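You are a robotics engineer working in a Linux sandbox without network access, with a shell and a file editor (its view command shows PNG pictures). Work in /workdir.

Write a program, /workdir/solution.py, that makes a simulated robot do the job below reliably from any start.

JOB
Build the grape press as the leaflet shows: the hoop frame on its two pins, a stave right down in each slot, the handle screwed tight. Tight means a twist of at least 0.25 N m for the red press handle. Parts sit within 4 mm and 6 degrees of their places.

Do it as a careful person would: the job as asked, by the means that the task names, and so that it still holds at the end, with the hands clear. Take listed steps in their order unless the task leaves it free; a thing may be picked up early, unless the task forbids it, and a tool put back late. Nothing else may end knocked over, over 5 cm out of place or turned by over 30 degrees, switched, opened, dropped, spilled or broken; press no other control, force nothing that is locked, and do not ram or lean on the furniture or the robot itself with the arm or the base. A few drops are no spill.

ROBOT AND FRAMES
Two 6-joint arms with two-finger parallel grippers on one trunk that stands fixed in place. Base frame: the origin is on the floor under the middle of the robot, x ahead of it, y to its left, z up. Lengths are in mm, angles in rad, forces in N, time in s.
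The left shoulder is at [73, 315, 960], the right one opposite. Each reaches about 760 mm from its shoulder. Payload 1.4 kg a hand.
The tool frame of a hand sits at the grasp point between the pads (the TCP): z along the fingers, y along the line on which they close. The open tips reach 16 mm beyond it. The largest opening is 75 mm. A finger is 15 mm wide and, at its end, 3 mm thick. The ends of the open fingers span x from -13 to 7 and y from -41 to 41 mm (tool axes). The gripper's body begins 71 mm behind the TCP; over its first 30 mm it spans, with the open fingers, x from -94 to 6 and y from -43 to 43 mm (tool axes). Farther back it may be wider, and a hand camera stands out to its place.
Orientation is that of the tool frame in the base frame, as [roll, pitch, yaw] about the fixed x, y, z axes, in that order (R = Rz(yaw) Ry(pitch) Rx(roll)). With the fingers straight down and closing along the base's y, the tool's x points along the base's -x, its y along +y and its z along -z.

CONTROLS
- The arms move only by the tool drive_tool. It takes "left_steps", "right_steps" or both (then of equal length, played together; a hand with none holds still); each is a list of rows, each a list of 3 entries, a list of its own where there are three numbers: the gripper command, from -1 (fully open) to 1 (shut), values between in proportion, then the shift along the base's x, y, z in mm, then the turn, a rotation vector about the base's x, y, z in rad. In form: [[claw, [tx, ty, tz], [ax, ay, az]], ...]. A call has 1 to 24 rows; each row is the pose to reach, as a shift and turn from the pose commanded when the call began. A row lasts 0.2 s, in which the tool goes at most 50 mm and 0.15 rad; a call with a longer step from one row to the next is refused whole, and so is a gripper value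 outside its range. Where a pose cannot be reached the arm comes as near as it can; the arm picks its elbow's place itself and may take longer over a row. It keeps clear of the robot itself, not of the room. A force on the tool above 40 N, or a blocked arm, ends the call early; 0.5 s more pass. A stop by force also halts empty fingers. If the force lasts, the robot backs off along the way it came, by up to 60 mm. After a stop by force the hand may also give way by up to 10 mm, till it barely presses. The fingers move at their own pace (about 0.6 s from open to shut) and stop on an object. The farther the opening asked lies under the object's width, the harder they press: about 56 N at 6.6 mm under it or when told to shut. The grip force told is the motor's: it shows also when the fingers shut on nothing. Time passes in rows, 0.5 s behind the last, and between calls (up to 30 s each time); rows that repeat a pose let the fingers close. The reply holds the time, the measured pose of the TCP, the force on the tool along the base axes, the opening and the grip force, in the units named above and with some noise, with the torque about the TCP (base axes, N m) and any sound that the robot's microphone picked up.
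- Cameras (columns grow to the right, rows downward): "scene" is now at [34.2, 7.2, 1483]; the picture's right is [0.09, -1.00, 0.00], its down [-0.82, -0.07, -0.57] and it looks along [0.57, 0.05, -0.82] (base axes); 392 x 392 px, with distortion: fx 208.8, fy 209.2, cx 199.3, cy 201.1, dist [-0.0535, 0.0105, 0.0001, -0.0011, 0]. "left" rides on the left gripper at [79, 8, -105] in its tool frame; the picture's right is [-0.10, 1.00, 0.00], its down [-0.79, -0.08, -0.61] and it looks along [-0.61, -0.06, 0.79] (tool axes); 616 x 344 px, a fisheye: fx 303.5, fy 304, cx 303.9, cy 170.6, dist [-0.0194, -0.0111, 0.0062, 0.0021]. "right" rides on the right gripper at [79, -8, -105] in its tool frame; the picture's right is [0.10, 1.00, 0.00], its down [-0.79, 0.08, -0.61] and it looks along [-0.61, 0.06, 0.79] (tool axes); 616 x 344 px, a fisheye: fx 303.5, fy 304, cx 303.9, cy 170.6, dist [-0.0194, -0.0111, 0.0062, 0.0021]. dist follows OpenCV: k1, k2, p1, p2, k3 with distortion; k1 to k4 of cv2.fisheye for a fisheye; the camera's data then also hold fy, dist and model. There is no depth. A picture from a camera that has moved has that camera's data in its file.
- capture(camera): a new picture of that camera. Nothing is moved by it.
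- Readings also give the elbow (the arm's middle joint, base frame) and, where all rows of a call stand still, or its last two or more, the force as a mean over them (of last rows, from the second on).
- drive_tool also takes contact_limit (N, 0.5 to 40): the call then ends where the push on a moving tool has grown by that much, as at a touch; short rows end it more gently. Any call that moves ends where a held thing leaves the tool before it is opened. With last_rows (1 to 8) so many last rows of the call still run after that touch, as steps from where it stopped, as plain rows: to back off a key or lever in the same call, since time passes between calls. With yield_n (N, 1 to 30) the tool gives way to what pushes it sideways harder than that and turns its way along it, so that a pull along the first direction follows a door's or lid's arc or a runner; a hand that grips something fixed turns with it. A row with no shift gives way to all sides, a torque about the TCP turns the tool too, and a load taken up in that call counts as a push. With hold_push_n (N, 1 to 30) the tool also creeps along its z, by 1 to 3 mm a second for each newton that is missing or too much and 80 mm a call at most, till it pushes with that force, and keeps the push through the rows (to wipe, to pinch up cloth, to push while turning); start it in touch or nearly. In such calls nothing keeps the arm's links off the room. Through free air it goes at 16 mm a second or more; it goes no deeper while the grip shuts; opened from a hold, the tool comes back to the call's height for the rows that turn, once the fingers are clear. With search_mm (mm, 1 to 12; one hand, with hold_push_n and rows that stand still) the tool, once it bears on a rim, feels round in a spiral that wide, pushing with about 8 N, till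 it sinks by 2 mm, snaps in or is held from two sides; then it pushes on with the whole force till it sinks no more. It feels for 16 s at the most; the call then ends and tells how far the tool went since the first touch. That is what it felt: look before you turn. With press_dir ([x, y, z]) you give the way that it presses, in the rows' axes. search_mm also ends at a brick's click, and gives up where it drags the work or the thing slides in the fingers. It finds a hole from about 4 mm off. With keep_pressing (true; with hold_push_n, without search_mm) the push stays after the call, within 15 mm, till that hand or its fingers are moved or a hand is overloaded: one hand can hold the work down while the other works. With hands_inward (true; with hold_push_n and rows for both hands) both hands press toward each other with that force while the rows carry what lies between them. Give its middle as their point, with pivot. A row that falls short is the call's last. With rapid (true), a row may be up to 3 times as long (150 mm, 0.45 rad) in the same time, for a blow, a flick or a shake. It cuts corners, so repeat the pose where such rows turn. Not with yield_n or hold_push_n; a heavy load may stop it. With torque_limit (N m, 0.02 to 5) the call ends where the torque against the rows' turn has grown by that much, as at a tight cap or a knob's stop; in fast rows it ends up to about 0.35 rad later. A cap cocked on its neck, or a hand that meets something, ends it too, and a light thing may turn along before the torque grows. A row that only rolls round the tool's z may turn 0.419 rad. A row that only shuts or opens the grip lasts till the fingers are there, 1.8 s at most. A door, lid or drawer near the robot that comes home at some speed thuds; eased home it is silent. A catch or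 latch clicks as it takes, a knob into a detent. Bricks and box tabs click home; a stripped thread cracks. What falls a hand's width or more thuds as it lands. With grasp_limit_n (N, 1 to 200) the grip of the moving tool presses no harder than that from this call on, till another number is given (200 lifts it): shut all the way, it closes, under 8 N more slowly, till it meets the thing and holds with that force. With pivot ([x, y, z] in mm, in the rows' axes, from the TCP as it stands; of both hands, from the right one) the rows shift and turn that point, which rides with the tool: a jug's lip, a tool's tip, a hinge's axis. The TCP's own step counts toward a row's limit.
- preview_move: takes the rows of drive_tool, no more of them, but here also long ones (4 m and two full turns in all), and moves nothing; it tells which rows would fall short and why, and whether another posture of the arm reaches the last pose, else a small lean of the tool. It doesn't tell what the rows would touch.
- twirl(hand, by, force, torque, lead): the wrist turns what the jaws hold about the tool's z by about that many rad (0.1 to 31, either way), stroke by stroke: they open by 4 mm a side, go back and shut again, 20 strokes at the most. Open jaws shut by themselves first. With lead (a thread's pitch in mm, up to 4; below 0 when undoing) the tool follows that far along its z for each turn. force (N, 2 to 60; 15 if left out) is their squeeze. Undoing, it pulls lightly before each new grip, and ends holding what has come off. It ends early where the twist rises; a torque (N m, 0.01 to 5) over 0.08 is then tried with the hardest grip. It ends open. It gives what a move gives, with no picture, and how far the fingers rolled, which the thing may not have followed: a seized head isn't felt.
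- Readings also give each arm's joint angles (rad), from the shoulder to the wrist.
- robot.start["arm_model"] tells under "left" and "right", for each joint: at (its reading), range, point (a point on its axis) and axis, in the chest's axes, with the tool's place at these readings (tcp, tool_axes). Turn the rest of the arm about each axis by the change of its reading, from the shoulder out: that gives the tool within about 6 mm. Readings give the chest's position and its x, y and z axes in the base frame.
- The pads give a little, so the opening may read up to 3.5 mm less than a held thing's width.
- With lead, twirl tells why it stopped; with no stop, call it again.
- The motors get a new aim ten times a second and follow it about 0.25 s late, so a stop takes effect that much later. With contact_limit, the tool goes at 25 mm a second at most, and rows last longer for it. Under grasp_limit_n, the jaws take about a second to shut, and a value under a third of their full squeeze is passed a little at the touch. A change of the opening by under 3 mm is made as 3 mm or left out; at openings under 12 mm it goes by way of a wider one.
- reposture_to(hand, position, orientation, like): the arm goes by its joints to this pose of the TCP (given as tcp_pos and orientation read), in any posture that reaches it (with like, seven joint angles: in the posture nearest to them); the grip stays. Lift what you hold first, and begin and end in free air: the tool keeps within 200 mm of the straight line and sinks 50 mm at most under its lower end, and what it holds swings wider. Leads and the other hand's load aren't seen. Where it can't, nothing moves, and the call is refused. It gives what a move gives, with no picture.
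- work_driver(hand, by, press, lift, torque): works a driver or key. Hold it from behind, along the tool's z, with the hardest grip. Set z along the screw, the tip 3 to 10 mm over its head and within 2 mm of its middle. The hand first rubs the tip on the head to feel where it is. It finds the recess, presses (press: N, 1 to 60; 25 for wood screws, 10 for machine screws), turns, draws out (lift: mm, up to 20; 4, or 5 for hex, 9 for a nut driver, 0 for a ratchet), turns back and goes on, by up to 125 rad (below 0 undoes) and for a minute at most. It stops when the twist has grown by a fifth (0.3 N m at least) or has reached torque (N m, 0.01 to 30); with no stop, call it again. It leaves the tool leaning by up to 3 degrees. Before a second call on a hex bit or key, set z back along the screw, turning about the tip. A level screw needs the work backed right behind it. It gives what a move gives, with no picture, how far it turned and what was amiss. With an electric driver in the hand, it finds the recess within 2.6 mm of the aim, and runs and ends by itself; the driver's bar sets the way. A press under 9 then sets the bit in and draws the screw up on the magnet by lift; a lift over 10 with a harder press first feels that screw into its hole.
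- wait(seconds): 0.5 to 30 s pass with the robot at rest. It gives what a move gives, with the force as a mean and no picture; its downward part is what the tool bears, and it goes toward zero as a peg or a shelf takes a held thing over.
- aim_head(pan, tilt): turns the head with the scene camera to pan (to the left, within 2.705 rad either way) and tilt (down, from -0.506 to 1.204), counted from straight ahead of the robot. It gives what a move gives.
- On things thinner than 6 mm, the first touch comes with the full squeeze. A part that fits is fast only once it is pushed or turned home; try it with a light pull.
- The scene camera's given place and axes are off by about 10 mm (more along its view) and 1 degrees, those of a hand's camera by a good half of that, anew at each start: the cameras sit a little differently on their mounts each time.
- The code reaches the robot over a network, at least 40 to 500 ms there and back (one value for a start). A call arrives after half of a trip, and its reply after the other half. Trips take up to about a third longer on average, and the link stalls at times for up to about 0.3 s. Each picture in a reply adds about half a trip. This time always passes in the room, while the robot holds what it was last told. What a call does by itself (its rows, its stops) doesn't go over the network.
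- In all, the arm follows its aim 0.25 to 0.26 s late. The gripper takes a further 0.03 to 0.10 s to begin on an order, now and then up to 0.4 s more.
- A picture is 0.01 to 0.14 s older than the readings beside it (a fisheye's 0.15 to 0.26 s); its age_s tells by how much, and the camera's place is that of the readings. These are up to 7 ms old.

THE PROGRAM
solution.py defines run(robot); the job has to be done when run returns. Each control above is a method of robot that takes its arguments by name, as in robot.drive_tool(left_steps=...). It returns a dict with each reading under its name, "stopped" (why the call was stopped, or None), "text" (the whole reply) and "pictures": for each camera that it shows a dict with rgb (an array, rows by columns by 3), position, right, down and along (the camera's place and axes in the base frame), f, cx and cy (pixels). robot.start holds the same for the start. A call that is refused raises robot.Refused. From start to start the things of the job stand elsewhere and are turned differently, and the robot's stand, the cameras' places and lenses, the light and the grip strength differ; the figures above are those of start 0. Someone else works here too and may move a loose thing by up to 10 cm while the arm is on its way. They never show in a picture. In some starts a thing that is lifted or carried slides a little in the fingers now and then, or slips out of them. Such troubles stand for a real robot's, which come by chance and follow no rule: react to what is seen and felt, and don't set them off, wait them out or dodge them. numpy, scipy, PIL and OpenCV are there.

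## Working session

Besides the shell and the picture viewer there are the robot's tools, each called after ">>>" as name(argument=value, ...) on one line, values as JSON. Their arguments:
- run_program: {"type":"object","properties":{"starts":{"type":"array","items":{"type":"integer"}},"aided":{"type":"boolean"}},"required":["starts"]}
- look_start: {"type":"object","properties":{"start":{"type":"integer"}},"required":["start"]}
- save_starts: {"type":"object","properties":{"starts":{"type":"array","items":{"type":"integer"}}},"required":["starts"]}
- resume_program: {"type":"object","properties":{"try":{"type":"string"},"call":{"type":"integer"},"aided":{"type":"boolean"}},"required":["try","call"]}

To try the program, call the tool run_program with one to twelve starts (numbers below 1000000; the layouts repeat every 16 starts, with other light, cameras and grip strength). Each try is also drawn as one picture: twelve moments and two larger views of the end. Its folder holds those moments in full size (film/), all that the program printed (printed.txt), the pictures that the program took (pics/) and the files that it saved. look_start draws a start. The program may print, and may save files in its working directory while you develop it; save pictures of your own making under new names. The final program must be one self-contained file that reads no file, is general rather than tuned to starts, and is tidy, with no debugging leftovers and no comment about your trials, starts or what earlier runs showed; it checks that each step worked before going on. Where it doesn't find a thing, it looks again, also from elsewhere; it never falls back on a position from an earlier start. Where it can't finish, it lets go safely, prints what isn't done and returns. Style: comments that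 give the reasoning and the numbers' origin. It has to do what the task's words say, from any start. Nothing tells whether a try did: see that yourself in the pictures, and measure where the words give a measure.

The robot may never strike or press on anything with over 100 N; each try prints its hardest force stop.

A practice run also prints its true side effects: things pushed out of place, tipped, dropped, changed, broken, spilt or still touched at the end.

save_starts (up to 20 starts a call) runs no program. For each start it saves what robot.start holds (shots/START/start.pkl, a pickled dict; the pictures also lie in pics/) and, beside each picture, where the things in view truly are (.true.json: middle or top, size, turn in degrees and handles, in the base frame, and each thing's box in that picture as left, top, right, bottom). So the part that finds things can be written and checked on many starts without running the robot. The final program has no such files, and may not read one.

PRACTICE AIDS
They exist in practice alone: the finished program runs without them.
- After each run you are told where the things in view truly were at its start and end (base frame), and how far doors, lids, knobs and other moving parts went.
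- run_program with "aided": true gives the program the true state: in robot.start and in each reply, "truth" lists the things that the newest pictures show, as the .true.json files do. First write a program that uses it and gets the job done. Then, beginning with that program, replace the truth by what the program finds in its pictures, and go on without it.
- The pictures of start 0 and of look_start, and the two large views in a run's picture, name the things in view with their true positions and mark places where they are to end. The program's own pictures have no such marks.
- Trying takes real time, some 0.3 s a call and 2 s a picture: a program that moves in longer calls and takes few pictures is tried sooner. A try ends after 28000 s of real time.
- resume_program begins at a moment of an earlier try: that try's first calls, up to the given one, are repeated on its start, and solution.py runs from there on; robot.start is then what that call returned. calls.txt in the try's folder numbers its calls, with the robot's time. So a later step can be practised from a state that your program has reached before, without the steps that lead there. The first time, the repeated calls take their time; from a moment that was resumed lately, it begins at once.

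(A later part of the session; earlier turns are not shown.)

```bash
cd /workdir && cat src/f_plan.py src/g_hands.py
```

```text
# ----------------------------------------------------------------------------------------------
# Choosing a grip
# ----------------------------------------------------------------------------------------------

# A way to hold a part: the fingers' heading and the pinched spot in the part's frame, the height of the
# fingertips' lowest corner, the part's width there, and the opening with which to come and go.
Hold = namedtuple('Hold', 'heading x y tips width opening')
HOLDS = {'strainer': [Hold(0.0, 0.0, 0.0, 7.0, 31.6, 50.0)],
         'board': [Hold(0.0, 0.0, 0.0, 18.5, 40.0, 58.0)],
         'block': [Hold(0.0, x, 0.0, 5.0, 34.0, 48.0) for x in (0.0, -24.0)],
         'collar': [Hold(0.0, 0.0, 0.0, 8.0, 36.8, 56.0)],
         'handle': [Hold(heading, 0.0, 0.0, 7.0, 31.0, 47.0) for heading in (0.0, -0.45, 0.45)],
         'stave': [Hold(0.0, 0.0, 0.0, 98.0, STAVE_THICKNESS, 20.0), Hold(np.pi / 2, 0.0, 0.0, 98.0, STAVE_WIDTH, 35.0)],
         # The frame is taken by a side of its upper hoop, but not where a post thickens it.
         'frame': [Hold(angle + way * np.pi / 2, *(SLOT_AT * toward(angle)[:2]), 63.0, 16.0, 28.0)
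                   for angle in np.radians([30, 60, 120, 150]) for way in (-1, 1)]}
ANY_WAY, BOTH_WAYS = yaws(12, 360), yaws(180, 360)
ALIKE = {'strainer': ANY_WAY, 'board': ANY_WAY, 'collar': ANY_WAY,  # the turns that leave a part looking the same
         'block': BOTH_WAYS, 'handle': BOTH_WAYS, 'stave': BOTH_WAYS, 'frame': BOTH_WAYS}
SMALL = ('strainer', 'board', 'block', 'collar', 'handle')
# Where fingertips press to drag a part: how far from its middle, and how high.
DRAG_AT = {'strainer': (38.0, 3.4), 'board': (38.0, 15.4), 'block': (36.0, 18.0), 'collar': (0.0, 22.0), 'handle': (0.0, 25.7)}
TILTS = np.radians([0, 10, 18, 25, 31, 37, 42, 47, 52, 57, 62, 67])

# A part's place: its pose on a parent (None for the table); the height over it at which the part is still in
# free air; the greatest height from which it may be let go; and the turns that are equally right.
Place = namedtuple('Place', 'parent local entry slack turns')
Grip = namedtuple('Grip', 'arm hold G turn place_turn')  # G is the tool's pose in the part's frame


def spun(T, yaw):
    return T @ upright(0.0, 0.0, 0.0, yaw)


def pose_of(place):
    return place.local if place.parent is None else place.parent.T @ place.local


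def tool_on(hold, tilt):
    R = tool_axes(hold.heading, tilt)
    return pose(R, [hold.x, hold.y, hold.tips - (R @ (TIPS - PINCH))[2]] - R @ PINCH)


def tips_at(point, heading, tilt):
    R = tool_axes(heading, tilt)
    return pose(R, point - R @ TIPS)


def awkwardness(arm, poses):
    """How badly the worst of the poses suits the arm; infinite if one is out of reach."""
    worst = 0.0
    for T in poses:
        if leeway(joints_for(arm.side, T)) < -0.25:
            return np.inf
        q = arm.solve(T, 2)
        if leeway(q) < 0.02:
            return np.inf
        worst = max(worst, 1.2 * ramp(leeway(q), 0.4, 0.0) ** 2 + 0.25 * q[4] ** 2 + 0.08 * q[5] ** 2)
    return worst


def best_turn(room, T, turns, G, lifts, opening):
    """Of the equivalent turns, the one at which the hand does best at all the lifts over the pose: (cost, turn)."""
    options = []
    for turn in turns:
        poses = [shifted(spun(T, turn) @ G, lift * UP) for lift in lifts]
        options.append((awkwardness(room.arm, poses), turn, poses))
    best = (np.inf, 0.0)
    for cost, turn, poses in sorted(options, key=lambda option: option[0]):
        if cost < best[0]:
            gap = min(room.gap(T, opening) for T in poses)
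            if gap > 1.0:
                best = min(best, (cost + 0.8 * ramp(gap, 6.0, 1.0), turn))
    return best


def choose_grip(world, arms, part, place, where=None):
    """The best Grip for taking the part (at where, if not where it is) and for putting it in its place; or None.
    Without a place, taking it is enough."""
    best, least = None, np.inf
    rise = [STAVE_LENGTH + 5.0] * (part.kind == 'stave')  # a stave must go straight up till it is over the others
    for arm in arms:
        room = Room(world, arm, ignore=[part, *world.arms])  # the other arm will have made way
        for tilt, hold in itertools.product(TILTS if rise else TILTS[:-2], HOLDS[part.kind]):
            # Leaning fingers reach farther, but their camera sees less of what is under them. A little lean is best.
            G, cost = tool_on(hold, tilt), 1.5 * (tilt - 0.2) ** 2 + 0.01 * abs(hold.x) * (part.kind == 'block')
            turn = place_turn = 0.0
            if cost < least:
                more, turn = best_turn(room, part.T if where is None else where, ALIKE[part.kind], G, (0.0, 25.0, 55.0, *rise), hold.opening)
                cost += more
            if cost < least and place is not None:
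                lifts = (place.slack, (place.slack + place.entry) / 2, place.entry, *rise)
                more, place_turn = best_turn(room, pose_of(place), place.turns, G, lifts, hold.opening)
                cost += more
            if cost < least:
                best, least = Grip(arm, hold, G, turn, place_turn), cost
    return best


def choose_touch(world, options, width, ignore=()):
    """The best way to put the fingertips on something. Each option is a cost, the tool's pose at the touch, and
    the shift that it is to make from there. Returns the arm, the pose and the shift; or None."""
    best, least = None, np.inf
    for arm in world.arms:
        room = Room(world, arm, ignore=[*ignore, *world.arms])
        for cost, T, shift in sorted(options, key=lambda option: option[0]):
            poses = [T, shifted(T, 20.0 * UP), shifted(T, 45.0 * UP), shifted(T, shift / 2), shifted(T, shift)]
            cost += awkwardness(arm, poses) if cost < least else 0.0
            if cost < least:
                gap = min(room.gap(P, width) for P in poses[:3])
                if gap > 1.5 and cost + 0.8 * ramp(gap, 6.0, 1.5) < least:
                    best, least = (arm, T, shift), cost + 0.8 * ramp(gap, 6.0, 1.5)
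    return best


def in_the_way(world, body, shifts):
    """For each other thing on the table, whether the body would hit it when slid by each of the shifts."""
    hits = {}
    for other in world.standing():
        if other is not body:
            touching = other.footprint()[:, None] - body.footprint()  # the shifts at which the two overlap
            gaps = -depth_in(touching, np.linspace(0.0, 1.0, 9)[:, None, None] * shifts)
            hits[other] = gaps.min(0) < min(12.0, gaps[0, 0] - 0.5)
    return hits


# ----------------------------------------------------------------------------------------------
# Handling the parts
# ----------------------------------------------------------------------------------------------

class Hands:
    """Moving about, looking, taking and putting. One arm works at a time; the other waits aside."""

    def __init__(self, robot):
        self.world = World(robot)
        self.arms, self.parked = self.world.arms, set()

    def nearest_arm(self, point):
        return min(self.arms, key=lambda arm: arm.distance(point))

    def park(self, arm):
        """Folds the arm to its own side, out of the head camera's view of the job."""
        if arm not in self.parked:
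            side = np.sign(arm.axis[1])
            azimuth = side * max(1.25, 1.3 + side * self.world.ahead)
            goal = joints_for(arm.side, pose(tool_axes(azimuth, 0.0), arm.axis + 230.0 * toward(azimuth) + 1020.0 * UP))
            arm.follow(Room(self.world, arm).route(goal, arm.width, pace=45.0))
            self.parked.add(arm)

    def travel(self, arm, T, opening=None, rounds=1):
        for other in self.arms:
            if other is not arm:
                self.park(other)
        self.parked.discard(arm)
        path = Room(self.world, arm).route(arm.solve(T), max(arm.width, opening or 0.0))
        if opening is not None:
            arm.aim_grip(opening)
        arm.settle(T, path, rounds)

    def viewpoints(self, arm, target, distances=(330.0, 280.0, 400.0)):
        """Poses, the best first, from which the arm's camera sees the target between or under the fingers."""
        room, options = Room(self.world, arm, ignore=self.arms), []
        for far, swing, tilt in itertools.product(distances, (0.0, -0.4, 0.4, -0.8, 0.8), (0.0, 0.2, 0.4, 0.55)):
            R = tool_axes(bearing(target - arm.axis) + swing, tilt)
            T = pose(R, target - R @ (CAMERA + far * unit([-0.4, 0.0, 0.9])))
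            cost = awkwardness(arm, [T]) + 0.3 * tilt + 0.004 * abs(far - distances[0])
            if cost < np.inf and arm.distance(T[:3, 3]) > 230.0 and room.gap(T, OPEN) >= room.AMPLE:
                options.append((cost, swing, T))
        options.sort(key=lambda option: option[0])
        swings = [swing for _, swing, _ in options]
        return [T for k, (_, swing, T) in enumerate(options) if swing not in swings[:k]]

    def inspect(self, arm, target, distances=(330.0, 280.0, 400.0)):
        """Goes to one viewpoint after the other, for as long as the caller wants more."""
        for T in self.viewpoints(arm, target, distances):
            self.travel(arm, T, OPEN)
            yield T

    def see(self, arm, part):
        """Measures a part from where the arm is, or else from elsewhere."""
        for _ in itertools.chain([None], itertools.islice(self.inspect(arm, apply(part.T, part.shape.box.mean(0)), (260.0, 330.0)), 3)):
            seen = self.world.look(arm, part)[1]
            if part in seen and (part.parent is None or part.parent in seen):
                return
        raise Setback(f'the {part.kind} is not to be seen where it should be')

    def sight(self, arm, part):
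        """Looks at a part that is about to be touched. Returns how far it is from where it was thought to be."""
        was = inv(arm.T) @ part.T
        self.world.filter.widen(part, doubt(1.0, 0.0, 0.0, 1.0))
        if part not in self.world.look(arm, part)[1]:
            raise Setback(f'the {part.kind} is not where it was')
        return np.linalg.norm((inv(arm.T) @ part.T - was)[:3, 3])

    def take(self, part, place):
        """Takes the part with a grip that suits its place, and lifts it. Returns the Grip, or None if none suits."""
        world = self.world
        for _ in range(4):
            grip = choose_grip(world, self.arms, part, place)
            if grip is None:
                return None
            arm, planned = grip.arm, part.T

            def tool(lift):
                return shifted(spun(part.T, grip.turn) @ grip.G, lift * UP)

            self.travel(arm, tool(55.0), grip.hold.opening)
            self.sight(arm, part)
            if np.linalg.norm(part.at - planned[:3, 3]) > 20.0:
                continue
            over = part.shape.box[1, 2] - grip.hold.tips + 9.0
            arm.settle(tool(over), arm.line(tool(over), 15.0), rounds=1)
            if self.sight(arm, part) < 10.0:
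                break
        else:
            raise Setback(f'the {part.kind} does not stay put')
        arm.settle(tool(over))
        if arm.slide(-over * UP, 9.0, insist=2.0)[2] < -6.0:
            arm.slide(over * UP)
            raise Setback(f'the fingers came down on the {part.kind}')
        arm.open_to(0.0)
        if not -5.0 < arm.width - grip.hold.width < 3.0:
            arm.open_to(grip.hold.opening)
            arm.slide(over * UP)
            raise Setback(f'the fingers missed the {part.kind}')
        # The pads centre and square the part; along them it stays as it stood.
        slip = step_between(np.eye(4), inv(arm.T) @ spun(part.T, grip.turn) @ grip.G) * [1, 0, 1, 0, 1, 0]
        held = moved(np.eye(4), slip) @ inv(grip.G)
        world.put(part, arm.T @ held, arm, carried(np.diag([1.0, 0.4, 1.0, 0.01, 0.025, 0.01]) ** 2, held[:3, 3] - PINCH))
        arm.load = part
        arm.slide(55.0 * UP)
        self.check_load(arm)
        return grip

    def check_load(self, arm):
        """Looks, and measures how the load sits in the fingers. Returns what was seen."""
        part = arm.load
        seen = self.world.look(arm, part)[1]
        if part not in seen:
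            raise Setback(f'the {part.kind} is not in the fingers as it was')
        return seen

    @staticmethod
    def tool_over(grip, place, lift):
        return shifted(spun(pose_of(place), grip.place_turn), lift * UP) @ inv(grip.arm.load.local)

    def bring_over(self, grip, place):
        """Holds the load truly over its place."""
        arm = grip.arm
        for _ in range(3):
            self.check_load(arm)
            T = self.tool_over(grip, place, place.entry)
            far = np.linalg.norm(step_between(arm.T, T) * [1, 1, 1, 100, 100, 100])
            if far > 40.0:
                self.travel(arm, T)
            else:
                arm.settle(T, arm.line(T, 12.0) if far > 8.0 else ())
            if far < 4.0:
                break

    def enter(self, grip, place, depth):
        """Carries the load over and lowers it by the depth. Where it meets a rim, it comes up and is aimed anew."""
        arm = grip.arm
        self.travel(arm, self.tool_over(grip, place, place.entry))
        for _ in range(4):
            self.bring_over(grip, place)
            if arm.slide(-depth * UP, 6.0, insist=1.0)[2] > 18.0 - depth:
                return
            arm.slide(depth * UP)
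        raise Setback(f'the {arm.load.kind} does not go in')

    def put(self, grip, place):
        """Lowers the load into its place as far as the hand has room, and lets go."""
        arm = grip.arm
        self.enter(grip, place, 26.0)
        room, release = Room(self.world, arm), place.slack
        for lift in np.arange(place.slack, -0.1, -2.0):
            poses = [self.tool_over(grip, place, lift - down) for down in (0.0, 4.0)]
            if awkwardness(arm, poses) == np.inf or min(room.gap(T, grip.hold.opening) for T in poses) < 2.5:
                break
            release = lift
        arm.slide((release + 26.0 - place.entry) * UP, 10.0, insist=2.0)
        self.let_go(grip, place)

    def let_go(self, grip, place):
        world, arm, part = self.world, grip.arm, grip.arm.load
        above = self.tool_over(grip, place, max(place.entry, 45.0))
        arm.load = None
        arm.follow([arm.aim])
        arm.open_to(grip.hold.opening)
        world.put(part, spun(pose_of(place), grip.place_turn), place.parent, doubt(1.0, 0.0, 0.0, 3.0) if place.parent is None else doubt(0.6, 2.0, 1.0, 3.0))
        arm.follow([arm.aim] + [q for q in arm.line(above, 18.0) if leeway(q) > 0.02])
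        self.see(arm, part)

    def touch(self, part, options, width, ignore=()):
        """Puts the fingertips on the part in the best of the options, which a function gives by what is known
        then (see choose_touch). Returns the arm and its shift; or None if there is no way."""
        for _ in range(4):
            chosen, planned = choose_touch(self.world, options(), width, ignore), part.T
            if chosen is None:
                return None
            arm, T, shift = chosen
            self.travel(arm, shifted(T, 45.0 * UP), width)
            self.sight(arm, part)
            if np.linalg.norm(part.at - planned[:3, 3]) < 12.0:
                T = shifted(T, apply(part.T @ inv(planned), T[:3, 3]) - T[:3, 3] + 45.0 * UP)
                arm.settle(T, rounds=2)
                arm.slide(-45.0 * UP, 10.0, insist=2.0)
                return arm, shift
        raise Setback(f'the {part.kind} does not stay put')

    def haul(self, arm, part, shift, down, least, most):
        """Draws the part along with the fingertips, which press down on it; then lifts them and looks.

        The soft arm would stay behind, so the pull grows from least to most by how far it does."""
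        start, way, pull = arm.pose_at(arm.aim), unit(shift), least
        lever, began, n = start[:3, :3] @ TIPS, arm.at, int(np.linalg.norm(shift) / 18.0) + 1
        arm.follow([arm.aim] * 2, wrench_of(-down * UP, lever))
        for k in range(1, n + 5):
            arm.follow(arm.line(shifted(start, shift * min(k, n) / n), 6.0), wrench_of(pull * way - down * UP, lever))
            behind = arm.shortfall() @ way
            if (k >= n and behind < 4.0) or behind > 50.0 or arm.shortfall()[2] < -14.0:
                break
            pull = np.clip(pull + 0.3 * behind, least, most)
        gone = (arm.at - began) * [1, 1, 0]
        self.world.put(part, shifted(part.T, gone * 0.92), None, doubt(8.0, 0.0, 0.0, 25.0 if part.kind == 'block' else 5.0))
        return shifted(start, gone)


class Mover(Hands):
    """Getting things within reach. The leaflet stands behind the base, so nothing is put farther back than that."""

    def __init__(self, robot):
        super().__init__(robot)
        self.top = self.back = None

    def free_places(self, part, shunned=()):
        """Rows of x, y and yaw at which the part can lie on the table, clear of other things and the shunned outlines."""
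        grid, rows = np.mgrid[-200.0:800.0:15.0, -900.0:900.0:15.0].reshape(2, -1).T, []
        grid = grid[(depth_in(self.top, grid) > 20.0) & (grid @ toward(self.world.ahead)[:2] < self.back)]
        for yaw in yaws(20, 180) if ALIKE[part.kind] is BOTH_WAYS else (0.0,):
            outline = turned(hull(np.concatenate(part.shape.corners)), yaw)
            spots = grid[depth_in(self.top, grid[:, None] + outline).min(1) > 8.0]
            for taken in [*shunned] + [other.footprint() for other in self.world.standing() if other is not part]:
                spots = spots[depth_in(taken[:, None] - outline, spots) < -15.0]
            rows.append(np.c_[spots, np.full(len(spots), yaw)])
        return np.concatenate(rows)

    def spare_places(self, part, arms, shunned=()):
        """Some unlike places, the handiest for the arms first, at which to leave the part for a while."""
        if part.kind == 'stave':
            rack = self.world.one('rack')
            free = [Place(rack, pocket, 34.0, 0.0, BOTH_WAYS) for pocket in POCKETS
                    if all(np.linalg.norm((stave.at - apply(rack.T, pocket[:3, 3]))[:2]) > 20.0
                           for stave in self.world.all('stave') if stave.parent is rack)]
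            return sorted(free, key=lambda place: max(arm.distance(pose_of(place)[:3, 3]) for arm in arms))
        rows, chosen = self.free_places(part, shunned), []
        # An arm works best at about 430 mm from its axis, with the fingers heading away from that.
        headings = rows[:, 2] - bearing((rows[:, :2] - arms[0].axis[:2]).T) + np.array([[hold.heading] for hold in HOLDS[part.kind]])
        off = (np.max([np.abs(arm.distance(rows) - 430.0) for arm in arms], 0)
               + 100.0 * np.abs(wrap(headings, np.pi)).min(0) * (ALIKE[part.kind] is BOTH_WAYS))
        for x, y, yaw in rows[np.argsort(off)]:
            if len(chosen) < 12 and all(np.hypot(x - a, y - b) + 60.0 * abs(wrap(yaw - c, np.pi)) > 40.0 for a, b, c in chosen):
                chosen.append((x, y, yaw))
        return [Place(None, upright(x, y, TABLE_Z, yaw), 30.0, 0.0, ALIKE[part.kind]) for x, y, yaw in chosen]

    def set_aside(self, part, place, shunned=()):
        """Lays the part where it can be taken anew for the place. Returns whether there was such a spot."""
        world, goal = self.world, part.T if place is None else pose_of(place)
        takers = sorted((arm for arm in self.arms if choose_grip(world, [arm], part, None)), key=lambda arm: arm.distance(goal[:3, 3]))
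        for giver in sorted(self.arms, key=lambda arm: arm.distance(goal[:3, 3])) if takers else ():
            for between in self.spare_places(part, [giver, takers[0]], shunned):
                grip = self.take(part, between) if choose_grip(world, [giver], part, place, where=pose_of(between)) else None
                if grip is not None:
                    self.put(grip, between)
                    return True
        return False

    def drag(self, part):
        """Draws a part nearer with shut fingertips pressed on its near side. A block then also swings into line.
        Returns whether there was a way."""
        def options():
            inward = bearing(self.nearest_arm(part.at).axis - part.at)
            shifts = np.array([far * toward(inward + swing) for far in (75.0, 50.0) for swing in np.arange(-1.2, 1.3, 0.3)])
            hits = in_the_way(self.world, part, shifts)
            found = []
            for k, shift in enumerate(shifts):
                # Small parts in the way are just nudged along.
                cost = sum(1.5 if other.kind in SMALL else np.inf for other, hit in hits.items() if hit[k]) - shift @ toward(inward) / 60.0
                points = ([apply(part.T, [x, 0.0, 18.0]) for x in (-36.0, 36.0)] if part.kind == 'block'
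                          else [part.at + DRAG_AT[part.kind][0] * unit(shift) + DRAG_AT[part.kind][1] * UP])
                found += [(cost + 0.5 * tilt - 0.01 * (point - part.at) @ unit(shift), tips_at(point, inward + np.pi + swing, tilt), shift)
                          for point in points for swing in (0.0, -0.3, 0.3, -0.6, 0.6) for tilt in TILTS[3:9] if cost < np.inf]
            return found

        touched = self.touch(part, options, 0.0, ignore=[part]) if part.kind in DRAG_AT else None
        if touched is not None:
            arm, shift = touched
            T = self.haul(arm, part, shift, 6.0, 2.5, 6.0)
            arm.follow([arm.solve(T)] + [arm.solve(shifted(T, lift * UP)) for lift in (10.0, 25.0, 45.0)])
            self.see(arm, part)
        return touched is not None

    def pull(self, base, goal):
        """Slides the base to the goal with the fingertips hooked inside the pan's wall. Returns whether there was a way."""
        def options(opening):
            shift = (goal - base.at) * [1, 1, 0]
            shift += 7.0 * unit(shift)  # the fingers come down that far from the wall
            half, found = np.arcsin((opening / 2 + 2.0) / (PAN_RADIUS - 4.0)), []
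            for off in (0.0, -0.08, 0.08, -0.16, 0.16):
                angle = bearing(shift) + off
                if np.abs(wrap(angle + np.array([-half, half]) - base.yaw + np.pi / 2)).min() > SPOUT_GAP + 0.07:
                    point = base.at + ((PAN_RADIUS - 4.0) * np.cos(half) - 9.0) * toward(angle) + (PAN_FLOOR + 3.0) * UP
                    found += [(3.0 * abs(off) + 2.0 * tilt, tips_at(point, angle + np.pi + swing, tilt), shift)  # leaning fingers ride up
                              for tilt in TILTS[1:6] for swing in ((0.0, -0.3, 0.3, -0.6, 0.6) if opening < 20.0 else (0.0,))]
            return found

        for opening in (OPEN, 8.0):  # two fingers astride the spout, or both beside it
            touched = self.touch(base, functools.partial(options, opening), opening)
            if touched is not None:
                arm, shift = touched
                T = self.haul(arm, base, shift, 7.0, 10.0, 26.0)  # it starts to slide at about 18 N
                T = shifted(T, -14.0 * unit(shift))
                arm.follow([arm.solve(shifted(T, lift * UP)) for lift in (0.0, 0.0, 0.0, 10.0, 25.0, 45.0, 60.0)])
                self.see(arm, base)
                return True
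        return False

    def fetch(self, parts, place):
        """Takes one of the parts with a grip that suits the place. If there is none, one of them is first laid elsewhere."""
        for _ in range(7):
            for part in parts:
                grip = self.take(part, place)
                if grip is not None:
                    return grip
            if not (any(self.set_aside(part, place) for part in parts)
                    or any(self.drag(part) for part in parts if not choose_grip(self.world, self.arms, part, None))):
                break
        raise Setback(f'no grip gets a {parts[0].kind} to its place')
```

```bash
cd /workdir && cat src/h_job.py; cat dev/hooks.py dev/b.sh dev/l.sh dev/off.py dev/sub.py
```

```text
# ----------------------------------------------------------------------------------------------
# The job
# ----------------------------------------------------------------------------------------------

HANDLE_Z = 162.0  # the top of the collar; each part lies on the one before
# Where a fingertip presses on a part that isn't down: how far from its middle, and how high.
PRESS_AT = {'strainer': (24.0, 3.4), 'board': (28.0, 15.4), 'block': (20.0, 18.0), 'collar': (13.0, 22.0), 'frame': (74.0, FRAME_TOP)}
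CRANK = np.array([-2.0, 0.0, 2.0])  # the spot of the shut fingers that bears on the handle's rod; nearer the tips they ride over it
CRANK_AT = 42.0  # from the spindle: between the hub and the ball


def misfit(part, place):
    """By how much a part stands higher than its place, leans, and is turned."""
    off = inv(place.local) @ part.local
    return off[2, 3], np.linalg.norm(off[:2, 2]), abs(wrap(bearing(off[:3, 0]), np.pi)) * (place.turns is BOTH_WAYS)


class Job(Mover):

    def __init__(self, robot):
        super().__init__(robot)
        self.base = None

    def survey(self):
        """Finds all parts with the head's camera, and sets each arm's camera right against them."""
        world = self.world
        for arm in self.arms:
            arm.resync()
        for arm in self.arms:
            self.park(arm)
        view = world.capture()
        world.find_table(view)
        world.discover(view)
        if not world.all('base'):
            raise Setback('the base is not to be seen')
        self.base = world.one('base')
        for arm in self.arms:
            for _ in self.inspect(arm, self.base.at + 40.0 * UP, (380.0, 450.0, 520.0)):
                view, seen = world.look(arm)
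                if self.base in seen:
                    world.discover(view)
                    break
        self.top = np.concatenate([hull(world.table(surely=True))] + [body.footprint() for body in world.standing()])
        self.back = self.base.at @ toward(world.ahead) + 20.0

    def best_shift(self):
        """Where to slide the base, and the small parts that lie in that way.

        The arm that takes the staves must reach all slots, which it does well up to 500 mm from the spindle and
        hardly at 560. The other parts can be handed over if their arm is too far, but that takes time."""
        world, base = self.world, self.base
        shifts = np.r_[np.zeros((1, 3)), np.mgrid[-240.0:240.0:12.0, -240.0:240.0:12.0, 0:1].reshape(3, -1).T]
        spots, far = base.at + shifts, np.linalg.norm(shifts, axis=1)
        stave_arm = self.nearest_arm(world.one('rack').at)
        parts_arm = self.nearest_arm(np.mean([body.at for body in world.standing() if body.kind in SMALL], 0))
        cost = (2.0 * (np.maximum(stave_arm.distance(spots) - 485.0, 0.0) / 50.0) ** 2 + 1.2 * ramp(parts_arm.distance(spots), 505.0, 600.0)
                + 0.2 * (far > 0.0) + 0.002 * far)
        cost[(depth_in(self.top, spots) < PAN_RADIUS) & (far > 0.0)] = np.inf  # its feet stand under the rim
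        hits = in_the_way(world, base, shifts)
        best = np.argmin(cost + sum(np.where(hit, 0.25 if other.kind in SMALL else np.inf, 0.0) for other, hit in hits.items()))
        return shifts[best], [other for other, hit in hits.items() if hit[best]]

    def bring_base(self):
        base = self.base
        for _ in range(6):
            shift, blockers = self.best_shift()
            if np.linalg.norm(shift) < 15.0:
                return
            if blockers:
                swept = hull([base.footprint() + along * shift[:2] + 12.0 * toward(a)[:2] for along in (0, 1) for a in yaws(90, 360)])
                if not self.set_aside(blockers[0], None, [swept]):
                    raise Setback(f'there is no room for the {blockers[0].kind} that is in the way of the base')
            elif not self.pull(base, base.at + shift):
                raise Setback('the base cannot be pulled nearer')

    def loose(self, kind):
        return [part for part in self.world.all(kind) if part.parent is not self.base]

    def placed(self, kind, place):
        """The part that has been put in the place, or None."""
        apart = {part: np.abs(part.local[:3, 3] - place.local[:3, 3]) for part in self.world.all(kind) if part.parent is self.base}
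        return next((part for part, d in apart.items() if max(d[:2]) < 15.0 and (kind != 'block' or d[2] < 9.0)), None)

    def install(self, kind, place, order):
        """Brings a part of the kind to the place, unless one is there, and sees to it that it sits right."""
        if self.placed(kind, place) is None:
            self.put(self.fetch(sorted(self.loose(kind), key=order), place), place)
        part = self.placed(kind, place)
        for _ in range(3):
            high, tilt, turn = misfit(part, place)
            # The job allows 4 mm and 6 degrees; the rest is left for the error of the look.
            if high > 2.5 or tilt > 0.07:
                self.press_down(part)
            elif turn > 0.06 and kind == 'block':
                self.square(part, place)
            else:
                return
        raise Setback(f'the {kind} does not sit right')

    def press_down(self, part):
        def options():
            inward = [bearing(arm.axis - part.at) for arm in self.arms]
            if part.kind == 'stave':
                points = [apply(part.T, [0.0, 0.0, STAVE_LENGTH])]
            else:
                points = [apply(part.T, PRESS_AT[part.kind][0] * toward(angle) + PRESS_AT[part.kind][1] * UP) for angle in yaws(180, 360)]
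            return [(tilt, tips_at(point, angle + np.pi + swing, tilt), np.zeros(3))
                    for point in points for angle in inward for swing in (0.0, -0.6, 0.6) for tilt in TILTS[:9]]

        touched = self.touch(part, options, 0.0, ignore=[part])
        if touched is None:
            raise Setback(f'the {part.kind} stands too high and is out of reach')
        arm = touched[0]
        for force in (3.0, 6.0):
            arm.follow([arm.solve(arm.T)] * 3, wrench_of(-force * UP, arm.T[:3, :3] @ TIPS))
        arm.follow([arm.solve(arm.T)] * 2)
        arm.slide(45.0 * UP)
        self.world.filter.widen(part, doubt(0.5, 4.0, 1.5, 1.0))
        self.see(arm, part)

    def square(self, block, place):
        """Turns a block into line about the spindle, by closing the fingers on its end."""
        hold = Hold(0.0, -34.0, 0.0, 6.0, 34.0, 64.0)
        touched = self.touch(self.base, lambda: [(0.5 * tilt, spun(pose_of(place), turn) @ tool_on(hold, tilt), np.zeros(3))
                                                 for turn in BOTH_WAYS for tilt in TILTS[:-2]], hold.opening)
        if touched is None:
            raise Setback('the block is askew and out of reach')
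        arm = touched[0]
        arm.open_to(hold.width - 2.0)
        arm.open_to(hold.opening)
        self.world.put(block, pose_of(place), self.base, doubt(0.6, 1.0, 0.5, 4.0))
        arm.slide(45.0 * UP)
        self.see(arm, block)

    def stack(self, kind, z, yaw=0.0):
        entry = SPINDLE_TOP + 10.0 - z
        place = Place(self.base, upright(0.0, 0.0, z, yaw), entry, min(66.0, entry - 30.0), ALIKE[kind])
        self.install(kind, place, lambda part: np.linalg.norm(part.at - self.base.at))  # the nearest is most in the way

    def seat_frame(self):
        world, frame = self.world, self.world.one('frame')
        if frame.parent is None:
            arm = self.nearest_arm(frame.at)
            if not any(world.find_lugs(world.look(arm)[0], frame) for _ in self.inspect(arm, frame.at + 30.0 * UP)):
                raise Setback('the lugs of the frame are not to be seen')
        self.install('frame', Place(self.base, upright(0.0, 0.0, PAN_FLOOR), SPINDLE_TOP + 11.0 - PAN_FLOOR, 0.0, BOTH_WAYS), id)

    def set_stave(self, slot):
        angle = slot * np.pi / 6
        place = Place(self.base, upright(*(SLOT_AT * toward(angle))[:2], PAN_FLOOR, angle + np.pi / 2), FRAME_TOP + 9.0, 36.0, BOTH_WAYS)
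        # The staves nearest to the base are kept for last: only they may be within reach of both arms.
        self.install('stave', place, lambda part: -np.linalg.norm(part.at - self.base.at))

    def start_handle(self):
        """Sets the handle on the spindle's tip and turns it on, pressing lightly, as far as the wrist goes."""
        place = Place(self.base, upright(0.0, 0.0, HANDLE_Z), SPINDLE_TOP + 10.0 - HANDLE_Z, 10.0, ANY_WAY)
        grip = self.fetch([self.world.one('handle')], place)
        arm, room = grip.arm, Room(self.world, grip.arm)

        def cost(turn):
            poses = [self.tool_over(grip._replace(place_turn=turn), place, lift) for lift in (8.0, place.entry)]
            return awkwardness(arm, poses) if room.gap(poses[0], grip.hold.opening) > 3.0 else np.inf

        limit = cost(grip.place_turn) + 0.7
        last, first = (list(itertools.takewhile(lambda turn: cost(turn) <= limit, grip.place_turn + way * yaws(5, 65)))[-1] for way in (-1, 1))
        self.enter(grip._replace(place_turn=first), place, 20.0)
        on = shifted(arm.pose_at(arm.aim), -arm.shortfall()[2] * UP)
        about = upright(*self.base.at)
        arm.follow([arm.aim] + [arm.solve(spun(about, -turn) @ inv(about) @ on) for turn in np.arange(0.0, first - last, 0.075)], wrench_of(-3.0 * UP))
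        arm.follow([arm.aim])
        self.let_go(grip._replace(place_turn=last), place._replace(local=upright(0.0, 0.0, arm.load.at[2] - TABLE_Z)))

    def crank_pose(self, arm, angle, z, tilt):
        R = tool_axes(bearing(self.base.at - arm.axis), tilt)
        return pose(R, self.base.at + CRANK_AT * toward(angle) + (z + HANDLE_ARM_Z) * UP - R @ CRANK)

    def crank_angle(self, arm):
        return bearing(apply(arm.T, CRANK) - self.base.at)

    def engage(self, behind):
        """Lowers shut fingers behind the rod that runs away from the arm or to its left, by that angle.
        Returns the arm, the fingers' angle about the spindle and their tilt."""
        handle, arm = self.world.one('handle'), self.nearest_arm(self.base.at)
        z, heading, room = handle.local[2, 3], bearing(self.base.at - arm.axis), Room(self.world, arm, ignore=[handle, *self.arms])
        # At about 40 degrees the hand's body passes over the hub, and its camera over the staves.
        for tilt in np.radians([40, 35, 45, 30, 50, 25]):
            circle = [self.crank_pose(arm, angle, HANDLE_Z, tilt) for angle in yaws(30, 360)]
            if awkwardness(arm, circle) < 1.0 and min(room.gap(T, 0.0) for T in circle) > 3.0:
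                break
        else:
            raise Setback('the fingers cannot go round the spindle')
        angle = heading + 0.2 + (handle.yaw - heading - 0.2) % np.pi + behind
        self.travel(arm, self.crank_pose(arm, angle, z + 45.0, tilt), 0.0)
        if arm.slide(-45.0 * UP, insist=2.0)[2] < -8.0:
            arm.slide(45.0 * UP)
            raise Setback('the fingers came down on the handle')
        return arm, angle, tilt

    def disengage(self, arm, tilt):
        handle, angle = self.world.one('handle'), self.crank_angle(arm)
        z = handle.local[2, 3]
        arm.follow([arm.solve(self.crank_pose(arm, angle + back, z, tilt)) for back in (0.0, 0.0, 0.2, 0.4)])
        arm.slide(45.0 * UP)
        self.see(arm, handle)

    def follow_handle(self, arm, z):
        """The rod lies about 0.35 rad ahead of the middle of the fingers that push it."""
        handle = self.world.one('handle')
        self.world.put(handle, upright(*self.base.at[:2], TABLE_Z + z, self.crank_angle(arm) - 0.35), self.base, doubt(0.5, 2.5, 0.7, 12.0))

    def run_down(self):
        """Cranks the handle round with the fingers till it stalls on the collar. The thread's pitch is 2 mm."""
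        handle = self.world.one('handle')
        arm, angle, tilt = self.engage(np.pi / 2)
        heading, z = bearing(self.base.at - arm.axis), handle.local[2, 3]
        for eighth in range(1, 8 * 10):
            angles, z = angle - np.pi / 16 * np.arange(1, 5), max(z - 0.25, HANDLE_Z)
            # 2 N turn the free handle. Pulled toward the arm, the leaning fingers would ride up without a push down.
            forces = [2.0 * toward(a - np.pi / 2) for a in angles]
            arm.follow([arm.solve(self.crank_pose(arm, a, z, tilt)) for a in angles],
                       np.array([wrench_of(f + np.tan(tilt) * min(f @ toward(heading), 0.0) * UP) for f in forces]))
            angle = angles[-1]
            stalled = wrap(self.crank_angle(arm) - angle) > 0.45  # running free, they lag by 0.15 at most
            if stalled or eighth % 8 == 0:
                self.follow_handle(arm, z)
            if stalled:
                break
            if eighth % 8 == 0:
                self.world.look(arm, handle)
                z = handle.local[2, 3]
        self.disengage(arm, tilt)
        if not stalled or abs(handle.local[2, 3] - HANDLE_Z) > 2.5:
            raise Setback('the handle has not come down on the collar')

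    def tighten(self):
        """Pushes the rod with 12 N at 42 mm: twice the twist that is asked for, and too little to slide the base."""
        handle = self.world.one('handle')
        arm, angle, tilt = self.engage(0.65)
        angle -= 0.35
        for force in (3.0, 6.0, 8.0, 10.0, 11.0, 12.0, 12.0, 12.0):
            arm.follow([arm.solve(self.crank_pose(arm, angle, HANDLE_Z, tilt))] * 2, wrench_of(force * toward(angle - 0.35 - np.pi / 2)))
            before, angle = angle, self.crank_angle(arm)
        held = abs(wrap(angle - before)) < 0.08 and abs(np.linalg.norm((apply(arm.T, CRANK) - self.base.at)[:2]) - CRANK_AT) < 10.0
        self.follow_handle(arm, HANDLE_Z)
        self.disengage(arm, tilt)
        if not held or abs(handle.local[2, 3] - HANDLE_Z) > 2.5:
            raise Setback('the handle did not stand up to the push')

    def steps(self):
        return ([('survey', self.survey, ()), ('base', self.bring_base, ()),
                 ('strainer', self.stack, ('strainer', 34.0)), ('board', self.stack, ('board', 56.0))]
                + [(f'block {k + 1}', self.stack, ('block', 86.0 + 18.0 * k, k * np.pi / 2)) for k in range(3)]
                + [('frame', self.seat_frame, ())] + [(f'stave {k + 1}', self.set_stave, (k,)) for k in range(12)]
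                + [('collar', self.stack, ('collar', 140.0)), ('handle', self.start_handle, ()),
                   ('running the handle down', self.run_down, ()), ('tightening', self.tighten, ())])

    def recover(self):
        """Frees the hands and looks at everything anew."""
        world = self.world
        for arm in self.arms:
            if not arm.in_step:
                arm.resync()
        for arm in self.arms:
            if arm.load is not None:
                raise NotImplementedError('load')
        for arm in self.arms:
            self.park(arm)
        view, seen = world.look(None)
        for body in world.standing():
            if body not in seen:
                world.locate(view, body, body.at, 250.0)

    def attempt(self, name, step, arguments):
        for _ in range(4):
            try:
                return step(*arguments)
            except Setback as setback:
                print(f'{name}: {setback}')
                self.recover()
        raise NotImplementedError(name)


def run(robot):
    job = Job(robot)
    for name, step, arguments in job.steps():
        job.attempt(name, step, arguments)


# ================= development hooks (not part of the final program) =================
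import pickle, time, os, sys, traceback, io
np.set_printoptions(precision=1, suppress=True, linewidth=200)
DEV = dict(fits=[], n=0, robot=None, calls=0, truth=None, clock=0.0, log=open('log.txt', 'w'))
def say(*a):
    print('%6.1f c%d' % (DEV['clock'], DEV['calls']), *a, file=DEV['log'], flush=True)
_print = print
def print(*a, **k):
    if 'file' not in k: say('PRINT', *a)
    _print(*a, **k)
class Spy:
    def __init__(s, robot): s.r = robot; s.start = robot.start; s.Refused = robot.Refused
    def __getattr__(s, name):
        f = getattr(s.r, name)
        def g(**k):
            r = f(**k); DEV['calls'] += 1; DEV['clock'] = r.get('clock', DEV['clock']); DEV['reply'] = r if 'left_force' in r else DEV.get('reply')
            if r.get('truth'): DEV['truth'] = r['truth']
            if name == 'capture':
                pic = dict(r['pictures'][k['camera']]); DEV['pic'] = pic
            if r.get('stopped') or 'sound' in r or 'heard' in r.get('text', ''): say('REPLY', name, r.get('stopped'), {k: v for k, v in r.items() if 'sound' in k or 'heard' in k}, [l for l in r['text'].split('\n') if 'heard' in l or 'sound' in l])
            return r
        return g
def dev_draw(view, bodies, screens, s=2):
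    im = cv2.resize(view.rgb[:, :, ::-1], None, fx=s, fy=s, interpolation=cv2.INTER_CUBIC); im = (255 * (im / 255.) ** .75).astype(np.uint8)
    for b in bodies:
        P, _ = visible_edges(view, b, screens)
        for u in view.project(apply(b.T, P)): cv2.circle(im, (int(((u[0] + .5) * s - .5) * 16), int(((u[1] + .5) * s - .5) * 16)), 14, (0, 255, 0) if b.match > 0.45 else (255, 0, 255), -1, cv2.LINE_AA, 4)
    return np.ascontiguousarray(im[::-1, ::-1]) if view.fisheye else im
class Pick(pickle.Pickler):
    def persistent_id(s, o):
        if isinstance(o, Spy): return 'robot'
        if isinstance(o, Shape):
            return next(('shape ' + k for k, v in SHAPES.items() if v is o), 'hand')
        if isinstance(o, type) and globals().get(o.__name__) is o and o.__module__ == World.__module__: return 'class ' + o.__name__
        if isinstance(o, np.ndarray) and o.size > 100000: return 'none'
class Unpick(pickle.Unpickler):
    def persistent_load(s, k):
        if k == 'robot': return DEV['robot']
        if k == 'hand': return hand_shape(OPEN)
        if k == 'none': return None
        return SHAPES[k[6:]] if k.startswith('shape') else globals()[k[6:]]
def dump(o, fn):
    with open(fn, 'wb') as f: Pick(f).dump(o)
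_look, _measure, _settle, _slide, _choose, _open = World.look, World.measure, Arm.settle, Arm.slide, choose_grip, Arm.open_to
def look(self, arm, *singles, **k):
    DEV['n'] += 1; DEV['m'] = []
    view, seen = _look(self, arm, *singles, **k)
    os.makedirs('ov', exist_ok=True)
    cv2.imwrite('ov/%03d.jpg' % DEV['n'], dev_draw(view, self.bodies, self.screens()))
    say('look', DEV['n'], arm.side if arm else 'scene', ' '.join(DEV['m']))
    return view, seen
_try = World.try_fit
def try_fit(self, view, group):
    r = _try(self, view, group); DEV['fits'].append((r[0], sum(x.seen for x in group), [(x.seen, x.match) for x in group])); return r
World.try_fit = try_fit
def measure(self, view, group, *a, **k):
    DEV['fits'] = []; b = group[0]; T0 = inv(view.T) @ b.T; ok = _measure(self, view, group, *a, **k); s = step_between(view.T @ T0, b.T)
    f = DEV['fits']; wide = int(len(f) > 1 and f[1][0] > max(f[0][0], .4) + .06)
    for x, c in zip(group, f[wide][2]): x.seen, x.match = c
    DEV.setdefault('m', []).append('%s%s:%s%.2f/%d(%.1f,%.1f)' % ('' if ok else '!', b.kind[:4].replace('hand', b.kind[:5]), '%.2f>>' % f[0][0] if wide else '', f[wide][0], f[wide][1], np.linalg.norm(s[:3]), np.degrees(np.linalg.norm(s[3:]))))
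    return ok
def settle(self, T, *a, **k):
    c = DEV['calls']; _settle(self, T, *a, **k); s = step_between(self.T, T)
    say('  settle', self.side, DEV['calls'] - c, 'at', self.at, 'miss', s[:3], s[3:] * 1e3, 'lag', (self.aim - self.q) * 1e3)
def slide(self, by, *a, **k):
    r = _slide(self, by, *a, **k); say('  slide', np.array(by), 'short', r, 'F', DEV['reply'][self.side + '_force'], 'lag', (self.aim - self.q) * 1e3); return r
def open_to(self, w):
    _open(self, w); say('  grip', w, '->', self.width, 'at', self.at)
def choose_grip(world, arms, part, place, *a, **k):
    t = time.process_time(); g = _choose(world, arms, part, place, *a, **k)
    if g and not a and not k: say('grip', part.kind, g.arm.side, 'hold', np.array(g.hold), 'tilt %.0f' % np.degrees(np.arccos(-g.G[2, 2])), 'turns %.0f %.0f' % (np.degrees(g.turn), np.degrees(g.place_turn)), '%.1fs' % (time.process_time() - t))
    return g
World.look, World.measure, Arm.settle, Arm.slide, Arm.open_to = look, measure, settle, slide, open_to
_misfit = misfit
def misfit(part, place):
    r = _misfit(part, place); say('MISFIT', part.kind, 'high %.1f tilt %.1f turn %.1f' % (r[0], np.degrees(r[1]), np.degrees(r[2])), 'xy', (part.local - place.local)[:2, 3]); return r
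_follow = Arm.follow
def follow(self, path, wrench=NO_WRENCH, hold=1):
    _follow(self, path, wrench, hold)
    if np.abs(np.asarray(wrench).reshape(-1, 6)[-1, :3]).max() > 3.1: say('  push', np.asarray(wrench).reshape(-1, 6)[-1, :3], 'at', self.at, 'short', self.shortfall(), 'F', DEV['reply'][self.side + '_force'])
Arm.follow = follow
_touch = choose_touch
def choose_touch(*a, **k):
    r = _touch(*a, **k); say('touch', r and (r[0].side, r[1][:3, 3], 'tilt %.0f' % np.degrees(np.arccos(-r[1][2, 2])), r[2])); return r
_locate = World.locate
def locate(self, view, body, middle, radius):
    p = body.at.copy(); r = _locate(self, view, body, middle, radius); say('  locate', body.kind, r, p[:2], '->', body.at[:2], 'yaw %.0f' % np.degrees(body.yaw)); return r
World.locate = locate
def dev_start(robot, resume=None):
    DEV['robot'] = Spy(robot)
    if resume is None: return Job(DEV['robot']), 0
    with open(resume, 'rb') as f: job, k, DEV['calls'], DEV['n'] = Unpick(f).load()
    job.world.note(robot.start)
    for a in job.arms: a.led = getattr(a, 'led', a.aim)
    return job, k
def dev_run(robot, resume=None, last=99, skip=(), then=None):
    job, first = dev_start(robot, resume)
    try:
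        for k, (name, step, arguments) in enumerate(job.steps()):
            if first <= k <= last and k not in skip:
                dump((job, k, DEV['calls'], DEV['n']), 'ck%02d.pkl' % k); say('=====', k, name)
                (job.attempt(name, step, arguments) if hasattr(job, 'attempt') else step(*arguments))
        if last >= first: dump((job, min(last, k) + 1, DEV['calls'], DEV['n']), 'ck%02d.pkl' % (min(last, k) + 1)); say('===== end')
        if then: then(job)
    except Exception:
        say(traceback.format_exc()); _print(traceback.format_exc()[-200:]); dump((job, k, DEV['calls'], DEV['n']), 'fail.pkl'); say('===== FAIL')
        for c in ('left', 'right', 'scene'): robot.capture(camera=c)
#!/bin/bash
# dev build: dev/b.sh "args of dev_run" [extra code on stdin with -]
cd /workdir; { cat src/*.py dev/hooks.py; [ "$2" = "-" ] && cat; echo "def run(robot): dev_run(robot, $1)"; } > solution.py; python -c "import ast;ast.parse(open('/workdir/solution.py').read())"
#!/bin/bash
# dev/l.sh RUN_START from to [pattern] [n]: compact log of steps from..to
awk -v a="===== $2 " -v b="===== $3 " 'index($0,a){p=1} index($0,b){p=0} p' /workdir/runs/$1/log.txt | grep -E "${4:-.}" | sed -E 's/ +/ /g; s/ lag .*//; s/\[ /[/g; s/ \]/]/g' | cut -c1-${W:-170} | head -${5:-40}
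# offline: from off import *; job,k = load('runs/018_start7/ck08.pkl')
import os, sys, glob, pickle
os.chdir('/tmp')
_src = ''.join(open(f).read() for f in sorted(glob.glob('/workdir/src/*.py'))) + open('/workdir/dev/hooks.py').read()
exec(compile(_src, 'solution.py', 'exec'), globals())
print = _print
class Fake:
    start = {}; Refused = Exception
def load(fn):
    DEV['robot'] = Spy(Fake())
    with open('/workdir/' + fn, 'rb') as f: job, k, _, _ = Unpick(f).load()
    for a in job.arms: a.hand.shape = hand_shape(round(a.width * 2) / 2)
    return job, k
import json
def pic_of(f):
    d = json.load(open(f)); d['rgb'] = cv2.imread(f[:-4] + 'png')[:, :, ::-1]; return d
def view_at(job, f, mounts={}):
    """sets the arm to the picture's reading and returns the view"""
    w = job.world; name = f.split('_')[-1][:-5]; v = View(pic_of(f), w.teal.get(name))
    if name != 'scene':
        a = [a for a in job.arms if a.side == name][0]; s = 1 if name == 'left' else -1
        R = np.c_[[-0.10 * s, 1, 0], [-0.79, -0.08 * s, -0.61], [-0.61, -0.06 * s, 0.79]]; u, _, vt = np.linalg.svd(R)
        a.q = joints_for(name, v.given @ inv(mounts.get(name, pose(u @ vt, [79, 8 * s, -105])))); a.local = a.pose_at(a.q)
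    v.place(w.eyes[name].T, w.eyes[name]); return v
import os; os.chdir('/workdir')
def sub(fn, a, b):
    fn=fn if '/' in fn else 'src/'+[f for f in os.listdir('src') if f.startswith(fn)][0]
    s=open(fn).read(); assert s.count(a)==1,(fn,a,s.count(a)); open(fn,'w').write(s.replace(a,b))
```

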